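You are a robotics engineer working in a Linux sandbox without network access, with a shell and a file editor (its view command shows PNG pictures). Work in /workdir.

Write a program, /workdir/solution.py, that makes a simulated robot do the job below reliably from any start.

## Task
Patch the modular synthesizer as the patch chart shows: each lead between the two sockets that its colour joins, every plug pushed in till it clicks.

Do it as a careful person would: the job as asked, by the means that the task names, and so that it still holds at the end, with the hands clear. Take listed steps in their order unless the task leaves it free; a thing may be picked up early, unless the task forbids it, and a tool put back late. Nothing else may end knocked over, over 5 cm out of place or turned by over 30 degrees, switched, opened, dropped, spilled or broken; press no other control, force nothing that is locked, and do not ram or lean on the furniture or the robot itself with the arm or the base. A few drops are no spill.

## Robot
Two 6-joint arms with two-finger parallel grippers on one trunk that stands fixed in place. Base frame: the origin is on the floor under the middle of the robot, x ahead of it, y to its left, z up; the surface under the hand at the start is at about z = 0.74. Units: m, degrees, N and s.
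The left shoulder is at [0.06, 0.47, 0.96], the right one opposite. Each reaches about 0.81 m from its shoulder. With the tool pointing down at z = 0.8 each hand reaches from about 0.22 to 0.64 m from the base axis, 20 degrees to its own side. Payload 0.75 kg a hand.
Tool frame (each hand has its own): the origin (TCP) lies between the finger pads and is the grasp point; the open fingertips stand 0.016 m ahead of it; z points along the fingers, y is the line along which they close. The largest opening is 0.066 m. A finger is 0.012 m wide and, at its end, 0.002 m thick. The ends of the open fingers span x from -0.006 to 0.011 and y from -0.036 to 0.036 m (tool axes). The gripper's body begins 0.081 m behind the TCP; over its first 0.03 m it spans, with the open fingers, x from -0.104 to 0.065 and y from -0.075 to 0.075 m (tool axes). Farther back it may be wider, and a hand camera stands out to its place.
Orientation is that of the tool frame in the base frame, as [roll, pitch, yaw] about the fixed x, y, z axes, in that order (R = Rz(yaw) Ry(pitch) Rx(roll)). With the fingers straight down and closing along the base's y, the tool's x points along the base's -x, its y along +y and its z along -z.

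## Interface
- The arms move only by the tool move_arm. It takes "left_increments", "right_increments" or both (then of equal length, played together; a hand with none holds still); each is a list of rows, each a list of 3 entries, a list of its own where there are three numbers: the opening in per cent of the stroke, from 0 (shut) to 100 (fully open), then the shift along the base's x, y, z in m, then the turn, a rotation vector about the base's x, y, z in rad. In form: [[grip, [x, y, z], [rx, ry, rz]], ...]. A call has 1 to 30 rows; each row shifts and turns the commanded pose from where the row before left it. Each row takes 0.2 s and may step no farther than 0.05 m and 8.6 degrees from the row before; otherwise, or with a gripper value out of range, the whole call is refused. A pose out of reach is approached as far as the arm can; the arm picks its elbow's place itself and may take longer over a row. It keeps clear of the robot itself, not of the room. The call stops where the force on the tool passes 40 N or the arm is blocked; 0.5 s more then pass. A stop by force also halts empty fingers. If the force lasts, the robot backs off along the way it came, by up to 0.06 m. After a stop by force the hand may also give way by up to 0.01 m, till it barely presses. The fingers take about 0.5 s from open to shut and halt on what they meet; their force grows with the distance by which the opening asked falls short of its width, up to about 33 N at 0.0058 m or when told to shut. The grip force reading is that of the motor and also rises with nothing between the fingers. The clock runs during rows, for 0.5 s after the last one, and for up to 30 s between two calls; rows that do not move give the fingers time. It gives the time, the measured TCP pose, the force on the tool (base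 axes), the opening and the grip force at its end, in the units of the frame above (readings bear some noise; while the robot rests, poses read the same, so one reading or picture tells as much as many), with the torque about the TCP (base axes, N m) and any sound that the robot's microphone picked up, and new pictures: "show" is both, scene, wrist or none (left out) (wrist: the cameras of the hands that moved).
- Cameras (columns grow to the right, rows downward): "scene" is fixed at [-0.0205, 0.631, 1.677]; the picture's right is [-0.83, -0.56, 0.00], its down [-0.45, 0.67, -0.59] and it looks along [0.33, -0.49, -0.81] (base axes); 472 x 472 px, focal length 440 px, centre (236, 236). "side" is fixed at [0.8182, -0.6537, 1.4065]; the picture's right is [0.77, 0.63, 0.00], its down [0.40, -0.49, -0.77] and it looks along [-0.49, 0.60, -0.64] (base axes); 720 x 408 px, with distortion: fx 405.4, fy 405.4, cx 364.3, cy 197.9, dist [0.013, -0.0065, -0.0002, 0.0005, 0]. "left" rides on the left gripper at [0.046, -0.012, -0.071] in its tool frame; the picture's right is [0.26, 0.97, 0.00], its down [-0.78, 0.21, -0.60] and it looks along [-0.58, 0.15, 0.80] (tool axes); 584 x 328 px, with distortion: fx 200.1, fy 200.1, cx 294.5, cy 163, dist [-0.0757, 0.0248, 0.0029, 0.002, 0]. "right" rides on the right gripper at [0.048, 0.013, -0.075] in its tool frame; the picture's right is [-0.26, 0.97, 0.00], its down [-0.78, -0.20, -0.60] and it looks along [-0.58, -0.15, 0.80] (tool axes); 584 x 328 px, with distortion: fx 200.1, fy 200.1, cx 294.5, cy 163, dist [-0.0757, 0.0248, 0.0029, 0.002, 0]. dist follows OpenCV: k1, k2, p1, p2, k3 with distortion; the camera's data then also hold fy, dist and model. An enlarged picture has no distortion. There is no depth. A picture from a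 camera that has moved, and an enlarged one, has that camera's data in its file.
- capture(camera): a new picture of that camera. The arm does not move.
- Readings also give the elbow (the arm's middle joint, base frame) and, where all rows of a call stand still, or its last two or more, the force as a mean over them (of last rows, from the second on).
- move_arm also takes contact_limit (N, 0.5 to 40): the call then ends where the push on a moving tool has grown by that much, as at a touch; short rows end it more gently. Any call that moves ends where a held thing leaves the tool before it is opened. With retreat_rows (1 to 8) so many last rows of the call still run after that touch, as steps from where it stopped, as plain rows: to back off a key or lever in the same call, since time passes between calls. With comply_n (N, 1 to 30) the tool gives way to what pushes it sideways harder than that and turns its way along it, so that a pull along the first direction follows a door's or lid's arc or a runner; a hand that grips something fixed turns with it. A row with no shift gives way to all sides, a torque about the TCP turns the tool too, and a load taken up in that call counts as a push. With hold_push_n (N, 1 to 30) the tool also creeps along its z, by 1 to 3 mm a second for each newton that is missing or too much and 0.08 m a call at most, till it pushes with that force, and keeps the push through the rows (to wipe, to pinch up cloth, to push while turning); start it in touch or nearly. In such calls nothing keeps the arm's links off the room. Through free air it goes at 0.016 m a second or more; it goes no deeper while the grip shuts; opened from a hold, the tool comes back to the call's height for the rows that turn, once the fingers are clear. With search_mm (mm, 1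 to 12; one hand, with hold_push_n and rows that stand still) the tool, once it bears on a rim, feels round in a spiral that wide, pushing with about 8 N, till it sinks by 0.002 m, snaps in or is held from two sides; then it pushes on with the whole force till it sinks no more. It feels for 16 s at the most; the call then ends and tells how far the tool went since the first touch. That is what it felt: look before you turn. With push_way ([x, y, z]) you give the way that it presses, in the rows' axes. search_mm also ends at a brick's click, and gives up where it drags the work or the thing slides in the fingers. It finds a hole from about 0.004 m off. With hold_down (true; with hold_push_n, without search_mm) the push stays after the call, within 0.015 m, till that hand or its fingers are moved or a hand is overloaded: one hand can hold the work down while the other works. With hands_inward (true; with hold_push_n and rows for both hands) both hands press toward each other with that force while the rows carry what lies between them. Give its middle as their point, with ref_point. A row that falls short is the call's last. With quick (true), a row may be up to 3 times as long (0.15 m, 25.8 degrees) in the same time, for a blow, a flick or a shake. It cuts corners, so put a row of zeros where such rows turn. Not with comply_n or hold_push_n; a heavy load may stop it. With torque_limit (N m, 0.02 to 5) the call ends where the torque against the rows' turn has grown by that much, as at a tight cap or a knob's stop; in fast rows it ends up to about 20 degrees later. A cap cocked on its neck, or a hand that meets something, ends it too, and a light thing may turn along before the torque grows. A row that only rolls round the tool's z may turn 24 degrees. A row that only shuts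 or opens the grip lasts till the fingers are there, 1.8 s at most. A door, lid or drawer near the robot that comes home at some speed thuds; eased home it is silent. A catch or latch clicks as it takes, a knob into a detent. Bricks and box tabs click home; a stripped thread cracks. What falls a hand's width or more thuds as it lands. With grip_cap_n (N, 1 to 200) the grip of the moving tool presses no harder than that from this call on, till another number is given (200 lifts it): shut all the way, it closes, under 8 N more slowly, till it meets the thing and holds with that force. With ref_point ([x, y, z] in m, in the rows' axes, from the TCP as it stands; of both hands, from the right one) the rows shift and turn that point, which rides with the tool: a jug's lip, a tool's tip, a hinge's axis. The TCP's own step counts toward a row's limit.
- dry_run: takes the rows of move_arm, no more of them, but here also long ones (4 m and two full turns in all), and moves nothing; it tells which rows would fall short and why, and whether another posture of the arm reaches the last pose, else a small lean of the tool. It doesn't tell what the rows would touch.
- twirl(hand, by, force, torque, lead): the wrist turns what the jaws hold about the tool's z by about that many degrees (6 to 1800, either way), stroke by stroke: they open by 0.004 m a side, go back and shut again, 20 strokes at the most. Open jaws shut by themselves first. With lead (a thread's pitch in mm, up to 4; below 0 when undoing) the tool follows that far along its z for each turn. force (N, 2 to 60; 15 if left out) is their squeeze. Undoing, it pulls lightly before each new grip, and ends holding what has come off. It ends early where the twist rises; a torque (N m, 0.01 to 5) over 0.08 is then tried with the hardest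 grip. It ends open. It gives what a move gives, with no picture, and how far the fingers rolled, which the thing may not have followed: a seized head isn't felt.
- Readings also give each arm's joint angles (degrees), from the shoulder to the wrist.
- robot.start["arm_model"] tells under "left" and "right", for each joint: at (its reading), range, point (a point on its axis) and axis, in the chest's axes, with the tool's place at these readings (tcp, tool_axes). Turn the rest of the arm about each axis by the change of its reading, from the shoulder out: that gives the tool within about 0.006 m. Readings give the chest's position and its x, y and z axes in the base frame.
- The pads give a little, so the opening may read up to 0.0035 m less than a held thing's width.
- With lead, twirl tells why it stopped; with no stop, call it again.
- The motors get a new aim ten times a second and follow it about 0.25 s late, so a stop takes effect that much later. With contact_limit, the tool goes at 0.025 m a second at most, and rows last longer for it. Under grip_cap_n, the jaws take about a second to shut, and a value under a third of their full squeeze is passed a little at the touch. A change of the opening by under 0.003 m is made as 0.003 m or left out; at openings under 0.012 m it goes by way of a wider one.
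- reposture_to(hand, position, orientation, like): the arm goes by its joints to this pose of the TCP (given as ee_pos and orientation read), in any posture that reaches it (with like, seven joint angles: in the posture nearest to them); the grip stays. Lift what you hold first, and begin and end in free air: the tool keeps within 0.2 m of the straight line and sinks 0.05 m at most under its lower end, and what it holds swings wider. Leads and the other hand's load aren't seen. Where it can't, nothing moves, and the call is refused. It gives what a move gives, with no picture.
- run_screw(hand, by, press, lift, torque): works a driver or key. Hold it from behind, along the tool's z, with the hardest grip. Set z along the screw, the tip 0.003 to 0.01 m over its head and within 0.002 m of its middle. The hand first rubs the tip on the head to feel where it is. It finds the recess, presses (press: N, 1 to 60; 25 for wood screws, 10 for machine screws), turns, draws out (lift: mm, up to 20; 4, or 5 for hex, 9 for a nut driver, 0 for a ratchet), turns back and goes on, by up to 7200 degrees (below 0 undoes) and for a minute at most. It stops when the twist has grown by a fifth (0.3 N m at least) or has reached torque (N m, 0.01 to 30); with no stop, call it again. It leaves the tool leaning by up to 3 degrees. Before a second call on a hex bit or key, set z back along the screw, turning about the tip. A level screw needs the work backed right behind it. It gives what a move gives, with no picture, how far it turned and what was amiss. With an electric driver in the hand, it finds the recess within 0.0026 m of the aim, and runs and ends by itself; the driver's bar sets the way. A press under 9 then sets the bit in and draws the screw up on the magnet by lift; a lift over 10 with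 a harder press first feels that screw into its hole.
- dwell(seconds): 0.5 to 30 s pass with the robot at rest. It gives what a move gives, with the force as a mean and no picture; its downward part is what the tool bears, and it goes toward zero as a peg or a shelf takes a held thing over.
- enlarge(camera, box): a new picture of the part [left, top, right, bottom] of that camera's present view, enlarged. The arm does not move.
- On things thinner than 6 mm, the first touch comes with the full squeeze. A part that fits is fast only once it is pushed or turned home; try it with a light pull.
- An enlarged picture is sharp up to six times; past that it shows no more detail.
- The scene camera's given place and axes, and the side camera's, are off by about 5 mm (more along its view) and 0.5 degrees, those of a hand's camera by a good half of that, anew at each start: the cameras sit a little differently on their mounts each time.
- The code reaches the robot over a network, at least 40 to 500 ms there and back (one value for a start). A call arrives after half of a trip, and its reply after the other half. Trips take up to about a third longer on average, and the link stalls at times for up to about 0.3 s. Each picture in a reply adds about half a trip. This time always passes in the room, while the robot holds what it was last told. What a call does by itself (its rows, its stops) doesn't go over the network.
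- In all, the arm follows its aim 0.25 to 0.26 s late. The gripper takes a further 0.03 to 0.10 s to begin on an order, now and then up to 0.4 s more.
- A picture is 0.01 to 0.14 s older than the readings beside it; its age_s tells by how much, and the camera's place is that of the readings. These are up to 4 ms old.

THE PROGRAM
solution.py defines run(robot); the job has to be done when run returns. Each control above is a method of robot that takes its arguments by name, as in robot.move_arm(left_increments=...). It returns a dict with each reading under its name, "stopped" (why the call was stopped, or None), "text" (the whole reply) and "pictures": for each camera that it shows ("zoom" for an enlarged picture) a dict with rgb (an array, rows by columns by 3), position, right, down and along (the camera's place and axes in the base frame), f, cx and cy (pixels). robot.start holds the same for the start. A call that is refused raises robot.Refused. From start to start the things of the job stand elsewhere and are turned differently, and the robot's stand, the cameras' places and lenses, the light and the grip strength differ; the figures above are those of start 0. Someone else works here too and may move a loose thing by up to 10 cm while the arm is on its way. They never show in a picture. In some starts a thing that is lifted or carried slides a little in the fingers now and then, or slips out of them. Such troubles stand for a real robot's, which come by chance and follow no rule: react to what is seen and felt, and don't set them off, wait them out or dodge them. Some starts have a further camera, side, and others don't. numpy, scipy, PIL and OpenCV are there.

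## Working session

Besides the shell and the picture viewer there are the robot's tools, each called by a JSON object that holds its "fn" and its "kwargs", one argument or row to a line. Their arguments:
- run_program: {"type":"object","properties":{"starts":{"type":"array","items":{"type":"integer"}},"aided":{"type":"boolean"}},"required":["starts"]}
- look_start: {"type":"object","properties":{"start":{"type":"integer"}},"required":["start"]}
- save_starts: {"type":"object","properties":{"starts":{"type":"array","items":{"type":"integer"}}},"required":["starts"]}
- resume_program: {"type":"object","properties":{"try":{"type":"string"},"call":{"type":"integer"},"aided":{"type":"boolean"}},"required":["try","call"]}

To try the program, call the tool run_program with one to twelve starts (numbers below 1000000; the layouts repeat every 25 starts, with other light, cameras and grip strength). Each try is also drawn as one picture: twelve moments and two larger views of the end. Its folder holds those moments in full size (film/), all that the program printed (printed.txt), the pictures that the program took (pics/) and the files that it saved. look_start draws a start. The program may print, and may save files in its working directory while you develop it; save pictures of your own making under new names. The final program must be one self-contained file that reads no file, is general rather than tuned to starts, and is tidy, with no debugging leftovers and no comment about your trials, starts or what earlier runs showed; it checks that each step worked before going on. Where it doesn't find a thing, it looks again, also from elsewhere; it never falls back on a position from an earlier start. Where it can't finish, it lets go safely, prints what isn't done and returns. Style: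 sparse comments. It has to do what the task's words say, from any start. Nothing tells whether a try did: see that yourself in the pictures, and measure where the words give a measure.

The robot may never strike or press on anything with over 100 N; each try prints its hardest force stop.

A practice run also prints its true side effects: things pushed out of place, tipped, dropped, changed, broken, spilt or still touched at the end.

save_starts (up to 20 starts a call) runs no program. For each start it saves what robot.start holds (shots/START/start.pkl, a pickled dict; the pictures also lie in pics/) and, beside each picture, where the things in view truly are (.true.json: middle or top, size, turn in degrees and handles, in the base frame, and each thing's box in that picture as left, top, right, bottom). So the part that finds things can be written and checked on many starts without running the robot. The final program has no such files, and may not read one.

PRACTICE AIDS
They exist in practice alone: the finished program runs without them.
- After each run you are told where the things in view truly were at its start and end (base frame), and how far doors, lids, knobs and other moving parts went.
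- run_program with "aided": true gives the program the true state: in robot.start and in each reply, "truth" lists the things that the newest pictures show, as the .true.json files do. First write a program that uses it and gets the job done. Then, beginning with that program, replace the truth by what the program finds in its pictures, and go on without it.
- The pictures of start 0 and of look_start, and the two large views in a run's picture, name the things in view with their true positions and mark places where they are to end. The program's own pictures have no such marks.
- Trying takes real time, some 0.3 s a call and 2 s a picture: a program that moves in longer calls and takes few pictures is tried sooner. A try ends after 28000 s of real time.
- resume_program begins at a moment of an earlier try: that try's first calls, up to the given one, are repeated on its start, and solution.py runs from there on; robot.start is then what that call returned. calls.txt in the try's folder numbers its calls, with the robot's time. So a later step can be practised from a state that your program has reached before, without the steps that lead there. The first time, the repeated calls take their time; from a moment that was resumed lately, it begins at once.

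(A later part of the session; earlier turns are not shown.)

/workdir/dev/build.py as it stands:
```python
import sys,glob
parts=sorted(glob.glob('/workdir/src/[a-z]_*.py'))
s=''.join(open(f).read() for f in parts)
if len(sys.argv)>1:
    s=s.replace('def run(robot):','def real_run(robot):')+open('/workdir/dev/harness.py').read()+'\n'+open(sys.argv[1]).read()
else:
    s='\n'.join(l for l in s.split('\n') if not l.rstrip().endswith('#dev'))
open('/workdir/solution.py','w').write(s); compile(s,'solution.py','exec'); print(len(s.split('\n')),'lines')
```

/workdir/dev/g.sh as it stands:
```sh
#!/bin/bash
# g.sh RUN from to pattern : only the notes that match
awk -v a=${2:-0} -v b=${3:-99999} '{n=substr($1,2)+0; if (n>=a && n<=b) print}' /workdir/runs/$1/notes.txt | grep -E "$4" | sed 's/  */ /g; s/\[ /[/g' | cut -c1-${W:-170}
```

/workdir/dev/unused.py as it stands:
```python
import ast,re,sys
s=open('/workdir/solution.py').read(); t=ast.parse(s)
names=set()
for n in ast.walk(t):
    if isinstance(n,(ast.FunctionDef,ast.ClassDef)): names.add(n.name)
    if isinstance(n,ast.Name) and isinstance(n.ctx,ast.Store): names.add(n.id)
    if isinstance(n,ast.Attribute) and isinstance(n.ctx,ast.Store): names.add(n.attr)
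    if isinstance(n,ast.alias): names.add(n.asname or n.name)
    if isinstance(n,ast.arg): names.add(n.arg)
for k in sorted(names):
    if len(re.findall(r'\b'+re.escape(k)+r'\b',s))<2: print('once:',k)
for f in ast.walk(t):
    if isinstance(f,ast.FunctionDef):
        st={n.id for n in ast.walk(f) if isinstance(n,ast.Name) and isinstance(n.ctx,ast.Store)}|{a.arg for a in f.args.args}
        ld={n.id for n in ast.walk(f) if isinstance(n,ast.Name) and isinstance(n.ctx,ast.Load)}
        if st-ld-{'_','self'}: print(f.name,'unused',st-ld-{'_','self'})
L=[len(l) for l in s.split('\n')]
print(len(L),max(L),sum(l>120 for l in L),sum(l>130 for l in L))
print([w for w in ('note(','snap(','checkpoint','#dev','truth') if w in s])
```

{"fn": "resume_program", "kwargs": {
  "try": "037_start301",
  "call": 170,
  "aided": true
}}

```text
start 301: the program ran to its end; ended at 969 s after 239 calls; force stops 0; side effects: none; picture: runs/039_start301/film.png
truly, at the start (base frame, m): red synthesizer lead middle [0.472, -0.308, 0.743]; red synthesizer plug middle [0.62, -0.292, 0.747], turned 87.0 degrees; red synthesizer plug middle [0.618, -0.337, 0.747], turned 87.0 degrees; yellow synthesizer lead middle [0.478, 0.256, 0.743]; yellow synthesizer plug middle [0.607, 0.329, 0.747], turned 111.0 degrees; yellow synthesizer plug middle [0.623, 0.288, 0.747], turned 111.0 degrees; blue synthesizer lead middle [0.445, -0.504, 0.743]; blue synthesizer plug middle [0.568, -0.422, 0.747], turned 115.0 degrees; blue synthesizer plug middle [0.587, -0.461, 0.747], turned 115.0 degrees; green synthesizer lead middle [0.514, 0.512, 0.743]; green synthesizer plug middle [0.652, 0.456, 0.747], turned 59.0 degrees; green synthesizer plug middle [0.63, 0.418, 0.747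], turned 59.0 degrees; orange synthesizer lead middle [0.385, 0.152, 0.743]; orange synthesizer plug middle [0.529, 0.189, 0.747], turned 96.0 degrees; orange synthesizer plug middle [0.534, 0.145, 0.747], turned 96.0 degrees; modular synthesizer middle [0.502, -0.073, 0.771], turned -81.0 degrees
truly, at the end (base frame, m): red synthesizer lead middle [0.464, 0.026, 0.833]; red synthesizer plug middle [0.504, 0.061, 0.808], turned 21.0 degrees; red synthesizer plug middle [0.514, -0.004, 0.808], turned 106.0 degrees; yellow synthesizer lead middle [0.478, 0.256, 0.743]; yellow synthesizer plug middle [0.607, 0.329, 0.747], turned 111.0 degrees; yellow synthesizer plug middle [0.623, 0.288, 0.747], turned 111.0 degrees; blue synthesizer lead middle [0.41, -0.031, 0.854]; blue synthesizer plug middle [0.524, -0.069, 0.808], turned 139.0 degrees; blue synthesizer plug middle [0.423, -0.018, 0.808], turned 121.0 degrees; green synthesizer lead middle [0.514, 0.512, 0.743]; green synthesizer plug middle [0.652, 0.456, 0.747], turned 59.0 degrees; green synthesizer plug middle [0.63, 0.418, 0.747], turned 59.0 degrees; orange synthesizer lead middle [0.385, 0.152, 0.743]; orange synthesizer plug middle [0.529, 0.189, 0.747], turned 96.0 degrees; orange synthesizer plug middle [0.534, 0.145, 0.747], turned 96.0 degrees; modular oscillator knob middle [0.554, 0.002, 0.807], turned to 0.0 degrees (shut -135.0, open 135.0)
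truly, parts that move: modular oscillator knob turns from -135 (shut) to 135 (open) degrees: 0 at the start, 0 to 0 on the way, 0 at the end; modular keys knob turns from -135 (shut) to 135 (open) degrees: 0 at the start, 0 to 0 on the way, 0 at the end; modular amplifier knob turns from -135 (shut) to 135 (open) degrees: 0 at the start, 0 to 0 on the way, 0 at the end; modular envelope knob turns from -135 (shut) to 135 (open) degrees: 0 at the start, 0 to 0 on the way, 0 at the end; modular filter knob turns from -135 (shut) to 135 (open) degrees: 0 at the start, 0 to 0 on the way, 0 at the end
red lead: no loose red plug was found
red lead: the right arm fell short: stopped in row 10 (right hand): the arm was blocked; the commanded pose is now the measured one
red lead: no loose red plug was found
red lead: the plug has slipped in the fingers
```

```bash
cd /workdir; ls; ls runs | tail -8; cd dev; ./g.sh 039_start301 170 410 'TROUBLE|# |on plug|press|carry' | head -80
```

```text
dev
pics
runs
shots
solution.py
src
src_tmp
src_v1
src_v10
src_v11_sweep
src_v12
src_v2
src_v3
src_v4
src_v5
src_v6
src_v7
src_v8
src_v9
start0
view
037_start308
037_start309
037_start311
037_start312
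037_start315
037_start319
038_start301
039_start301
[189 462s] TROUBLE no loose red plug was found
[197 475s] on plug 13.70
[198 478s] press -5 [-0.03 -0.21 4.03] [-1.2 -1.8 -8.1] 3
[199 481s] press -5 [0.06 0.02 6.13] [-0.7 -1.2 -9. ] 3
[200 484s] press -10 [0.56 0.52 8.06] [4.1 3.5 -11.4] 3
[201 487s] press -15 [0.77 0.31 8.75] [3.9 4.5 -15.4] 3
[202 490s] press -20 [0.9 0.49 10.54] [6.5 5.6 -15.9] 3
[203 493s] press -25 [1.39 0.8 11.86] [7.4 8.4 -21. ] 3
[204 496s] press -28 [1.49 1.32 14.37] [16.4 15.8 -16.9] 3
[205 499s] # stopped in row 10 (right hand): the arm was blocked; the commanded pose is now the measured one ['stops so far: 1', 'stopped in row 10 (right hand): the arm 
[205 499s] TROUBLE the right arm fell short: stopped in row 10 (right hand): the arm was blocked; the commanded pose is now the measured one
[208 502s] # None ['stops so far: 1']
[209 504s] # None ['stops so far: 1']
[210 507s] # None ['stops so far: 1']
[212 512s] # None ['stops so far: 1']
[213 513s] # None ['stops so far: 1']
[214 515s] # None ['stops so far: 1']
[215 518s] # None ['stops so far: 1']
[216 521s] # None ['stops so far: 1']
[217 523s] # None ['stops so far: 1']
[218 526s] # None ['stops so far: 1']
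[220 531s] # None ['stops so far: 1']
[221 534s] # None ['stops so far: 1']
[222 536s] # None ['stops so far: 1']
[225 541s] # None ['stops so far: 1']
[226 544s] # None ['stops so far: 1']
[227 547s] # None ['stops so far: 1']
[228 550s] # None ['stops so far: 1']
[230 550s] TROUBLE no loose red plug was found
[233 557s] # None ['stops so far: 1']
[234 560s] # None ['stops so far: 1']
[236 563s] # None ['stops so far: 1']
[237 564s] # None ['stops so far: 1']
[238 565s] # None ['stops so far: 1']
[238 565s] on plug 13.70
[239 568s] # None ['stops so far: 1']
[239 568s] press -5 [0.52 0.39 16.03] [2.8 2. -6.2] 3
[240 571s] # None ['heard: pop', 'stops so far: 1']
[240 571s] press -5 [0.2 5.52 31.77] [10.6 11.9 -1.1] 3
[241 574s] # None ['stops so far: 1']
[241 574s] press -5 [1.06 4.72 48.04] [4.5 6.1 -2.3] 3
[242 577s] # None ['stops so far: 1']
[242 577s] carry right [499.5 -17.81 1405.38] [-21.13 -23.14 -2.26] [19.27 -53.56 180.98] 0.57 [54.72 36.17 31.4 -108.23 32.04 -86.56]
[243 584s] # None ['stops so far: 1']
[244 585s] # None ['stops so far: 1']
[247 585s] carry right [435. -481. 1259.38] [-2.57 -7.21 1.72] [31.57 -49.55 -179.13] 0.55 [-26.6 -8.46 109.16 117.51 65.25 68.16]
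[248 593s] # None ['stops so far: 1']
[249 599s] # None ['stops so far: 1']
[250 607s] # None ['stops so far: 1']
[251 611s] # None ['stops so far: 1']
[252 614s] # None ['stops so far: 1']
[253 615s] # None ['stops so far: 1']
[254 617s] # None ['stops so far: 1']
[255 623s] # None ['stops so far: 1']
[256 629s] # None ['stops so far: 1']
[258 631s] # None ['stops so far: 1']
[259 632s] # None ['stops so far: 1']
[260 634s] # None ['stops so far: 1']
[261 635s] # None ['stops so far: 1']
[262 637s] # None ['stops so far: 1']
[263 637s] carry right [498.06 -251.02 1305.38] [-2.46 -0.18 -1.01] [-2.34 -72.18 26.73] 0.00 [25.01 16.24 34.47 1.49 60.85 7.12]
[264 644s] # None ['stops so far: 1']
[265 647s] # None ['stops so far: 1']
[267 647s] carry right [516. -478. 1259.38] [-0.82 -0.22 -0.69] [0.33 -60.9 -1.91] 0.00 [-0.4 16.82 35.26 -1.37 74. 0.03]
[268 652s] # None ['stops so far: 1']
[269 656s] # None ['stops so far: 1']
[272 666s] # None ['stops so far: 1']
[273 667s] # None ['stops so far: 1']
[275 669s] # None ['stops so far: 1']
[276 671s] # None ['stops so far: 1']
[278 673s] # None ['stops so far: 1']
[279 674s] # None ['stops so far: 1']
[280 676s] # None ['stops so far: 1']
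[282 680s] # None ['stops so far: 1']
[283 681s] # None ['stops so far: 1']
[284 683s] # None ['stops so far: 1']
[285 686s] # None ['stops so far: 1']
[286 688s] # None ['stops so far: 1']
[287 692s] # None ['stops so far: 1']
[288 700s] # None ['stops so far: 1']
```

```bash
cd /workdir; wc -l src/*; cat src/h_job.py
```

```text
   199 src/a_base.py
   129 src/b_arm.py
   237 src/c_panel.py
   208 src/d_plug.py
   331 src/e_rig.py
   129 src/f_find.py
   358 src/g_hand.py
   490 src/h_job.py
  2081 total


# ---------------------------------------------------------------- the job

# Rising pushes on a plug, with the fingers on its barrel and behind it.
BARREL_FORCES, SHOULDER_FORCES = (7, 12, 17, 20, 23, 25), (6, 14, 20, 25, 29, 32)
MOST_TROUBLES, MOST_TIME = 6, 2400


def shoulder_hold(angle):
    """The fingers shut on the boot, their tips against the back of the barrel."""
    return pose([0.0075, 0, 0.0163]) @ ry(angle) @ pose(0.0183 * Z)


def behind_hold(angle):
    return grasp(angle, BARREL_GRIP, 0.004)


def backed(tool, height):
    """A pose on the way between a socket and the free space over the cables."""
    return pose(0.45 * height * Z) @ tool @ pose(-0.6 * height * Z)


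def depth(key):
    """Sockets that are far from the robot and from the panel's sides come first, so that no hand reaches over plugs."""
    return SOCKETS[key][0] - 0.8 * abs(SOCKETS[key][1])


class Job(Handler):
    def __init__(self, robot):
        super().__init__(robot)
        self.patch, self.troubles, self.snags = {}, 0, 0
        self.mate_sought = self.tugged = self.stranded = False
        # By socket: the further pushes on a plug that has not clicked, and how often one was drawn out.
        self.unclicked, self.pinches = {}, {}

    def plan_insert(self, arm, key, holds=behind_hold):
        """Cost, tool's pose and grip angle for a plug that is home; holds gives the grip for an angle."""
        ring = place(self.seat(key)) - BARREL_END * Z
        others = np.array([place(self.seat(each)) + z * Z for each in self.seated if each != key
                           for z in (0, 0.02, 0.04)] + [Z]) - ring

        def tools(x):
            return self.seat(key) @ rz(x[..., 0]) @ inv(holds(x[..., 1]))

        def cost(x):
            tool = tools(x)
            q, before = arm.solve(tool), arm.solve(backed(tool, 0.19))
            gap = self.clearance(self.body(arm, q, 0.024), without=key)
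            sight = unit(place(tool @ arm.mount) + 0.044 * Z - ring)[..., None, :]
            blocked = over(0.018 - np.where(dot(others, sight) > 0, norm(np.cross(others, sight)), 1)).max(-1)
            spare = arm.strain(arm.solve(tools(x - [0, 5 * DEG])))
            return (arm.awkward(q) + arm.awkward(before) + 8 * spare + 300 * over(0.004 - gap) + 40 * blocked
                    + 8 * (x[..., 1] - 25 * DEG) ** 2 + 30 * over(abs(x[..., 1] - 30 * DEG) - 13 * DEG))

        best, value = minimise(cost, [0, 33 * DEG], [np.pi, 15 * DEG], rounds=8, size=100, first=500)
        note('insert plan', arm.side, key, best / DEG, value, arm.solve(tools(best)) / DEG) #dev
        return value, tools(best), grip_angle(holds(best[1]))

    def stand_by(self, arm, key, tool):
        """Brings the second plug of a lead within its reach of the socket, out of the other hand's way."""
        other, socket = self.other(arm), boot(self.seat(key))
        bodies = [self.body(other, other.solve(backed(tool, height)), 0.03, other.hold) for height in (0, 0.1, 0.19)]
        self.travel(arm, self.plan_carry(arm, socket + [-0.04, 0.2 * arm.sign, 0.15], more=lambda plugs, body: (
            sum(100 * over(0.05 - apart(body, each)) for each in bodies)
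            + 60 * over(norm(boot(plugs) - socket) - LEASH + 0.02))))

    def line_up(self, arm, key):
        """The tool's pose with its plug home, from a picture of plug and ring; also the ring's pose and the picture."""
        ring = self.panel @ pose(SOCKETS[key])
        view = self.inspect(arm, [place(ring)])
        if not from_behind(arm.hold):
            raise Failed('the plug has slipped in the fingers')
        seen, share = centre_ring(view, ring, arm.tool @ arm.hold)
        note('ring', place(inv(ring) @ seen) * 1000, share, 'tip', apply(inv(seen), ends(arm.tool @ arm.hold))[1] * 1000) #dev
        ring = seen if share > 0.3 else ring
        return nearest_roll(ring @ pose(BARREL_END * Z) @ ry(np.pi), arm.hold, arm.tool), ring, view

    def press(self, arm, home, force, sway, advance=0.003):
        """Pushes down, or pulls, rocking the plug so that no side load jams it; gives the way left to home."""
        height = place(arm.tool - home)[2] - advance * np.sign(force)
        joints, farther = (arm.solve(pose((height - step * np.sign(force)) * Z) @ home) for step in (0, 0.004))
        friction = 0.8 * PLAY * np.sign(farther - joints) * [0, 1, 1, 0, 0, 0]
        turn, radius = np.arange(12) * np.pi / 4, sway * np.array([0.4, 0.8, 1, 1, 1, 1, 0.8, 0.6, 0.5, 0.4, 0.2, 0])
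        commands = joints - arm.offset - sag(joints) + friction + arm.yielding(
            joints, vec(radius * np.cos(turn), radius * np.sin(turn), -force, 0, 0, 0))
        commands += np.outer(over(1 - np.arange(1, 13) / 3), arm.command - commands[-1])
        self.drive(arm, commands)
        note('press', force, (place(arm.tool) - place(home)) * 1000, arm.wrench[:3], self.clicks) #dev
        return place(arm.tool - home)[2]

    def lower(self, arm, home, aside, height):
        """Sets the tip of the pin to a height over its ring."""
        self.glide(arm, pose(aside + (PIN_LENGTH + 0.006) * Z) @ home, 0.04)
        self.settle(arm, pose(aside + (PIN_LENGTH + 0.005) * Z) @ home, 0.0018)
        self.glide(arm, pose(aside + (PIN_LENGTH + height) * Z) @ home, 0.02)

    def within_room(self, arm, tools, shifts):
        """Joint angles for poses that are shifted aside as far as the arm's reach, the knobs and the plugs allow."""
        joints = arm.solve(pose(np.linspace(0, 1, 9)[:, None, None] * shifts) @ tools)
        free = self.clearance(self.body(arm, joints, hold=arm.hold), self.standing(self.other(arm))) > 0.002
        free &= arm.strain(joints) < arm.strain(joints[0]) + 0.5 * DEG
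        return joints[free[1:].cumprod(0).sum(0), np.arange(len(shifts))]

    def circle(self, arm, goal, turns, radius):
        """Goes to a pose in circles, so that cables slip off the barrel and are not dragged down to the ring."""
        turn = np.arange(1, 12 * turns + 4) / 12
        tools = arm.tool @ nudge(np.minimum(turn / max(turns - 1, 0.25), 1)[:, None] * between(arm.tool, goal))
        radii = radius * np.minimum(3 * np.minimum(turn, turn[-1] - turn), 1)
        path = self.within_room(arm, tools, radii[:, None] * vec(np.cos(2 * np.pi * turn), np.sin(2 * np.pi * turn), 0))
        self.follow(arm, path, 0.055)

    def sweep(self, arm, home, across, offset, stroke):
        """Shoves a cable off the ring with the pin, lest the barrel pinch it."""
        note('sweep', across, offset * 1000, stroke * 1000) #dev
        end = arm.forward(self.within_room(arm, pose((PIN_LENGTH + 0.006) * Z) @ home, stroke * across[None])[0])
        self.lower(arm, home, (offset - 0.0075) * across, 0.001)
        self.glide(arm, pose(-0.005 * Z) @ end, 0.02)

    def enter(self, arm, key, home):
        """Sets the pin into the socket; gives the tool's pose with the plug home."""
        error, strokes, turns = np.zeros(3), [0.03, 0.02], 5
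        for _ in range(7):
            self.circle(arm, pose((PIN_LENGTH + 0.014) * Z) @ home, turns, 0.012)
            if self.pinches.get(key) and turns > 3:
                self.circle(arm, pose((PIN_LENGTH + 0.009) * Z) @ home, 2, 0.014 + 0.01 * self.pinches[key])
            home, ring, view = self.line_up(arm, key)
            above = pose((PIN_LENGTH + 0.014) * Z - error) @ home
            if norm(ends(arm.tool @ arm.hold) - ends(above @ arm.hold)).max() > 0.007:
                self.glide(arm, above, 0.04)
                home, ring, view = self.line_up(arm, key)
            home = pose(-error) @ home
            cable = cable_on(view, ring, arm.tool @ arm.hold)
            if cable and strokes:
                self.sweep(arm, home, *cable, strokes.pop())
            else:
                self.lower(arm, home, 0, -0.003)
                left = place(arm.tool - home)[2]
                note('down', (place(arm.tool) - place(home)) * 1000, arm.wrench[:3]) #dev
                for _ in range(3):
                    before, left = left, self.press(arm, home, 2.5, 2, 0.004)
                    if left < PIN_LENGTH - 0.006:
                        return home
                    if before - left < 0.001:
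                        break
                error = self.stalled(arm, key)
            self.glide(arm, pose(0.05 * Z) @ arm.tool)
            home, turns = self.line_up(arm, key)[0], 3
        raise Failed('the pin did not find its socket')

    def stalled(self, arm, key):
        """The error in the place of a tip that rests on the ring, which tells its distance from the camera."""
        self.relax(arm)
        _, ring, view = self.line_up(arm, key)
        sight = ends(arm.tool @ arm.hold)[1] + PIN_RADIUS * Z - place(view.pose)
        error = sight * ((place(ring) + PIN_RADIUS * Z - place(view.pose))[2] / sight[2] - 1)
        note('stalled', error * 1000) #dev
        return error * (norm(error) < 0.004)

    def withdraw(self, arm):
        self.let_go(arm)
        self.glide(arm, backed(arm.tool, 0.14))

    def draw_out(self, arm, home):
        force, left = 5, place(arm.tool - home)[2]
        for _ in range(24):
            before, left = left, self.press(arm, home, -force, 4)
            if left > PIN_LENGTH + 0.002:
                return self.glide(arm, backed(arm.tool, 0.1))
            force = min(force + 5, 28) if left - before < 0.003 else max(force - 8, 5)
        self.relax(arm)
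        self.withdraw(arm)
        raise Failed('the plug is stuck')

    def push_home(self, arm, key, home, forces):
        clicks, left, rebound = self.clicks, np.inf, 0
        try:
            for force in forces + 3 * forces[-1:]:
                before, left = left, self.press(arm, home, force, 4)
                if self.clicks > clicks or left < -0.005 or force == forces[-1] and before - left < 0.0007:
                    break
            # The click comes a little before the bottom, where a long stroke may have spent its force.
            if self.clicks > clicks and before - left > 0.003:
                left = self.press(arm, home, force, 2, 0.001)
            self.relax(arm)
            rebound = place(arm.tool - home)[2] - left
            note('rebound', rebound * 1000, force) #dev
        finally:
            # A plug that clicks on a pinched cable springs out again.
            if self.clicks > clicks and (rebound < 0.0015 or self.pinches.get(key, 0) > 1):
                del self.unclicked[key]
            self.withdraw(arm)
        snap(self, place(self.panel) + [-0.05, 0, 0.05], 0.3) #dev

    def approach(self, arm, tool):
        """Goes to the free space over a socket; false if the synthesizer turns out to have moved."""
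        above = arm.solve(backed(tool, 0.145))
        if self.panel_moved(arm, self.view(arm, self.travel(arm, above, show='wrist'))):
            return False
        if abs(above - arm.joints).max() > 0.1:
            self.travel(arm, above)
        return True

    def insert(self, arm, key):
        tool = self.plan_insert(arm, key, lambda _: arm.hold)[1]
        if self.other(arm).hold is None:
            self.park(self.other(arm))
        else:
            self.stand_by(self.other(arm), key, tool)
        if not self.approach(arm, tool):
            return
        self.inspect(arm)
        home = nearest_roll(self.seat(key), arm.hold, tool)
        if from_behind(arm.hold) and arm.strain(arm.solve(home)) < arm.strain(arm.solve(tool)) + 2 * DEG:
            checkpoint(self) #dev
            home = self.enter(arm, key, home)
            self.seated[key], self.unclicked[key] = self.colour, 0
            self.push_home(arm, key, home, BARREL_FORCES)

    def standing_plug(self, arm, key):
        """The picture's score for a plug in a socket, how far it stands out, and whether the ring looks bare."""
        view = self.zoom(arm, ends(self.seat(key)), 0.025)
        seat = match_face(view, self.panel, self.face, 0.008, 0)[0] @ inv(self.panel) @ self.seat(key)
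        plug, score = fit_plug(view, self.seated[key], near(seat @ pose(-0.008 * Z)),
                               [0.0005, 0.0005, 0.03, 0.02, 0.02], True)
        bare = (norm(find_rings(view, self.panel @ pose(SOCKETS[key]), (0.02, 0.02))) < 0.003).any()
        note('stands', key, place(inv(seat) @ plug) * 1000, score, bare) #dev
        return score, place(plug - seat)[2], bare

    def unseat(self, key):
        self.hints[self.seated.pop(key)].append(place(self.seat(key)))
        self.unclicked.pop(key, None)

    def seize(self, key, holds):
        """Shuts a hand on a plug in its socket; gives the arm, its pose with the plug home, and the plug's height."""
        plans = [(self.plan_insert(arm, key, holds), arm) for arm in self.arms if arm.hold is None]
        (_, home, _), arm = min(plans, key=lambda plan: plan[0][0])
        if self.other(arm).hold is None:
            self.park(self.other(arm))
        arm.grip = 0.03
        if not self.approach(arm, home):
            raise Failed('the synthesizer has moved')
        self.glide(arm, backed(home, 0.055))
        score, height, bare = self.standing_plug(arm, key)
        height = np.clip(height, 0, PIN_LENGTH) if score > 0.9 else 0.004
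        if score > 0.9 or not bare:
            on_plug = pose((height + 0.003 * (holds is shoulder_hold)) * Z) @ home
            self.glide(arm, on_plug, 0.04)
            self.settle(arm, on_plug, 0.0015)
            self.set_grip(arm, 0)
            note('on plug', arm.opening * 1000) #dev
        if not 0.004 < arm.opening < 0.02:
            self.unseat(key)
            raise Failed('the plug does not stand in its socket')
        return arm, home, height

    def take_out(self, key):
        arm, _, height = self.seize(key, behind_hold)
        hold = inv(arm.tool) @ pose(height * Z) @ self.seat(key)
        self.draw_out(arm, pose(-height * Z) @ arm.tool)
        self.unseat(key)
        arm.hold = squared(hold)

    def mend(self, key):
        """Pushes on the back of a plug that has not clicked; if that was in vain before, draws it out to begin anew."""
        if self.unclicked[key]:
            self.take_out(key)
            self.pinches[key] = self.pinches.get(key, 0) + 1
            raise Failed('the plug did not click')
        arm, home, _ = self.seize(key, shoulder_hold)
        self.unclicked[key] += 1
        self.push_home(arm, key, home, SHOULDER_FORCES)

    def lay_anew(self):
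        """Lifts a lead whose second plug is out of sight or reach, and lays all of it on the table again."""
        for key in [key for key in self.patch[self.colour] if key in self.seated]:
            self.take_out(key)
        arm = self.right if self.left.hold is None else self.left
        self.park(self.other(arm))
        self.hoist(arm, 0.14)
        self.lay_out(arm, self.overview())
        self.put_down(arm)

    def choose(self, keys, handy):
        """The plan, arm and socket to go on with; handy is the arm that can get the plug soonest."""
        plans = [(self.plan_insert(arm, key), arm, key) for key in keys for arm in self.arms]
        return min(plans, key=lambda plan: plan[0][0] + (plan[1] is not handy) - 5 * depth(plan[2]))

    def fetch(self, arms, keys, views):
        """Picks up a loose plug: by its pin for the other arm, by its barrel if it has to come back to this one."""
        plugs, view = self.find(arms, views)
        if not plugs:
            self.stranded = True
            raise Failed('no loose %s plug was found' % self.colour)
        foot, gaps = self.nearest_foot(plugs)
        hooked = gaps.min() < 0.035 and self.other_end() is None and not self.tugged
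        grips = BY_BOOT if hooked else BY_PIN + BY_BARREL
        choices = [(self.plan_pick(arm, plug, grips, self.clutter(view, plug))[0] + norm(place(plug) - arm.shoulder)
                    + 25 * gap * hooked, arm, plug) for arm in arms for plug, gap in zip(plugs, gaps)]
        value, arm, plug = min(choices, key=lambda choice: choice[0])
        if self.other(arm).hold is None:
            self.park(self.other(arm))
        if hooked:
            self.tugged = True
            self.pick(arm, plug, grips)
            self.unhook(arm, foot + 0.03 * unit(boot(plug) - foot), view)
            return self.panel_moved(arm, self.look(arm, place(self.panel), 0.26))
        passed_on = self.choose(keys, self.other(arm))[1] is not arm
        self.stranded = value > WORST_PICK or self.troubles == 3
        self.pick(arm, plug, BY_PIN + BY_BARREL if passed_on != (self.troubles % 3 == 2) else BY_BARREL + BY_PIN)
        self.stranded = False
        self.inspect(arm)
        if self.other_end(arm) is None:
            self.mate_sought = False
            self.hoist(arm, 0.04)
            self.lay_out(arm, view)
        else:
            self.travel(arm, self.plan_carry(arm, np.r_[boot(arm.tool @ arm.hold)[:2], self.table + 0.22]), 0.1)
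            self.inspect(arm)

    def step(self, keys):
        """Takes the lead in work one move nearer to its open sockets."""
        holders = sorted((arm for arm in self.arms if arm.hold is not None), key=lambda arm: not from_behind(arm.hold))
        stranded, self.stranded = self.stranded, False
        if stranded and len(keys) - len(holders) == 1:
            return self.lay_anew()
        if not holders:
            return self.fetch(self.arms, keys, 14)
        holder, other = holders[0], self.other(holders[0])
        if from_behind(holder.hold):
            values = {key: self.plan_insert(holder, key, lambda _: holder.hold)[0] for key in keys}
            key = min(keys, key=lambda key: values[key] - 5 * depth(key))
            if values[key] < 4:
                # The second plug is picked up before the first goes in and drags it out of reach.
                handy = any(other.sign * (hint - place(self.panel))[1] > 0 for hint in self.hints[self.colour])
                if len(keys) > 1 and other.hold is None and handy and not self.mate_sought:
                    self.mate_sought = True
                    return self.fetch([other], [each for each in keys if each != key], 6)
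                return self.insert(holder, key)
        (_, _, angle), arm, _ = self.choose(keys, other if by_pin(holder.hold) else holder)
        if other.hold is not None:
            self.put_down(other)
        elif arm is other and by_pin(holder.hold):
            self.hand_over(holder, behind_hold(angle))
        elif arm is holder and not by_pin(holder.hold):
            self.hand_over(holder, grasp(-80 * DEG, PIN_GRIP + 0.001, 0.008))
        else:
            self.put_down(holder)

    def slip_out(self, arm):
        """Draws an empty hand sideways out of a cable's loop: away from the lead in work, next time the other way."""
        side = unit(axis(arm.tool, 1) * [1, 1, 0])
        lead = np.mean([place(self.seat(key)) for key in self.patch[self.colour]], 0)
        side *= np.sign(dot(side, place(arm.tool) - lead)) * (-1) ** self.snags
        self.snags += 1
        slack = pose(-np.clip(self.clearance(self.standing(arm)) - 0.02, 0, 0.03) * Z) @ arm.tool
        note('SLIP OUT', side) #dev
        self.glide(arm, slack, 0.05)
        self.glide(arm, arm.forward(self.within_room(arm, slack, 0.11 * side[None])[0]), 0.05)

    def recover(self, start_over):
        """Gets the hands out of contact, and empties those whose grip is in doubt."""
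        self.call('dwell', seconds=0.5)
        for arm in self.arms:
            held_down, arm.held_down = arm.held_down, False
            with suppress(Unreachable):
                if held_down and arm.grip > 0 and self.headroom(self.standing(arm)) < 0.03:
                    self.slip_out(arm)
            if arm.hold is not None and arm.opening < 0.0015:
                arm.hold = None
                self.hints[self.colour].append(place(arm.tool))
            if arm.hold is None and arm.grip < 0.01:
                self.set_grip(arm, 0.026)
            with suppress(Unreachable):
                if self.clearance(self.standing(arm)) < 0.02:
                    self.glide(arm, pose(0.04 * Z) @ arm.tool)
            with suppress(Unreachable):
                if min(self.clearance(self.standing(arm)) - 0.02, self.headroom(self.standing(arm))) < 0:
                    self.glide(arm, backed(arm.tool, 0.09), 0.05)
        for arm in self.arms:
            if arm.hold is not None and (start_over or arm.unsure):
                self.put_down(arm)

    def patch_lead(self, colour):
        self.colour, self.missed, self.troubles = colour, None, 0
        self.mate_sought = self.tugged = self.stranded = pending = False
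        for _ in range(24):
            if self.time > MOST_TIME:
                raise GiveUp('it takes too long')
            keys = [key for key in self.patch[colour] if key not in self.seated]
            loose = [key for key in self.patch[colour] if key in self.unclicked]
            try:
                if pending:
                    self.recover(self.troubles % 3 == 0)
                    pending = False
                if self.troubles >= MOST_TROUBLES or not keys + loose:
                    break
                checkpoint(self) #dev
                self.mend(loose[0]) if loose else self.step(keys)
            except Failed as trouble:
                print('%s lead: %s' % (colour, trouble))
                note('TROUBLE', trouble) #dev
                snap(self, place(self.panel), 0.5) #dev
                self.troubles, self.tugged, pending = self.troubles + 1, False, True
                if self.troubles > MOST_TROUBLES + 1:
                    break
        self.empty_hands()

    def empty_hands(self):
        for arm in self.arms:
            if arm.hold is not None:
                try:
                    self.put_down(arm)
                except Failed:
                    arm.hold = None
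                    self.set_grip(arm, 0.026)

    def stands_out(self, key):
        """Whether closer looks from two sides bear out that a plug is not home."""
        arm, point, seen = self.left if SOCKETS[key][1] > 0 else self.right, place(self.seat(key)), []
        self.park(self.other(arm))
        for swing in (-30, 30):
            azimuth = np.arctan2(*(point - arm.shoulder)[1::-1]) + swing * DEG
            self.travel(arm, self.viewpoint(arm, point, 0.2, azimuth, 45 * DEG))
            seen.append(self.standing_plug(arm, key))
        return all(height > 0.002 for score, height, _ in seen if score > 1.1)

    def review(self):
        """Looks whether each plug still stands home in its socket."""
        sightings = {key: [] for key in self.seated}
        for arm in self.arms:
            self.park(self.other(arm))
            arm.grip, point = STROKE, apply(self.panel, [[-0.02, 0.05 * arm.sign, 0.02]])[0]
            for swing, tilt in ((0, 40), (-25, 25)):
                azimuth = np.arctan2(*(point - arm.shoulder)[1::-1]) + swing * DEG * arm.sign
                self.panel_moved(arm, self.look(arm, point, 0.25, azimuth=azimuth, tilt=tilt * DEG), 0.007)
                for key, seen in sightings.items():
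                    if SOCKETS[key][1] * arm.sign > -0.01:
                        seen.append(self.standing_plug(arm, key))
        for key, seen in sightings.items():
            # Only the lower of an arm's two views tells the height well.
            score, height, _ = max(seen[::2])
            if max(seen)[0] < 0.9 and any(bare for _, _, bare in seen):
                self.unseat(key)
            elif score > 1.1 and height > 0.0022 and key not in self.unclicked and self.stands_out(key):
                self.unclicked[key] = 0

    def missing(self):
        return [colour for colour, keys in self.patch.items()
                if any(key not in self.seated or key in self.unclicked for key in keys)]

    def work(self):
        for _ in range(3):
            try:
                self.calibrate()
                self.patch = self.read_chart()
                break
            except Failed as trouble:
                print('Looking again: %s.' % trouble)
                note('TROUBLE', trouble) #dev
        else:
            raise GiveUp('the panel or the chart was not made out')
        for _ in range(3):
            for colour in sorted(self.missing(), key=lambda colour: sorted(-depth(key) for key in self.patch[colour])):
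                self.patch_lead(colour)
            try:
                self.review()
            except Failed as trouble:
                print('Last look: %s.' % trouble)
                note('TROUBLE', trouble) #dev
                self.recover(False)
                continue
            if not self.missing():
                break

    def finish(self):
        self.empty_hands()
        for arm in self.arms:
            self.park(arm)


def run(robot):
    job = Job(robot)
    for stage in (job.work, job.finish):
        try:
            stage()
        except (Failed, GiveUp) as trouble:
            print('Stopped: %s.' % trouble)
    missing = job.missing() if job.patch else list(COLOURS)
    print('Not patched: %s.' % ', '.join(missing) if missing else 'All leads are patched.')
```

```bash
cd /workdir; python3 dev/build.py; python3 dev/unused.py; awk 'length>120' solution.py | wc -l; python3 -m py_compile solution.py && echo ok; rm -rf __pycache__; wc -l solution.py; grep -n "#dev\|note(\|snap(\|checkpoint\|pickle\|open(" solution.py; cp solution.py view/final_040.py; rm -rf src_v13; cp -r src src_v13
```

```text
2039 lines
2039 120 0 0
[]
0
ok
2038 solution.py
```

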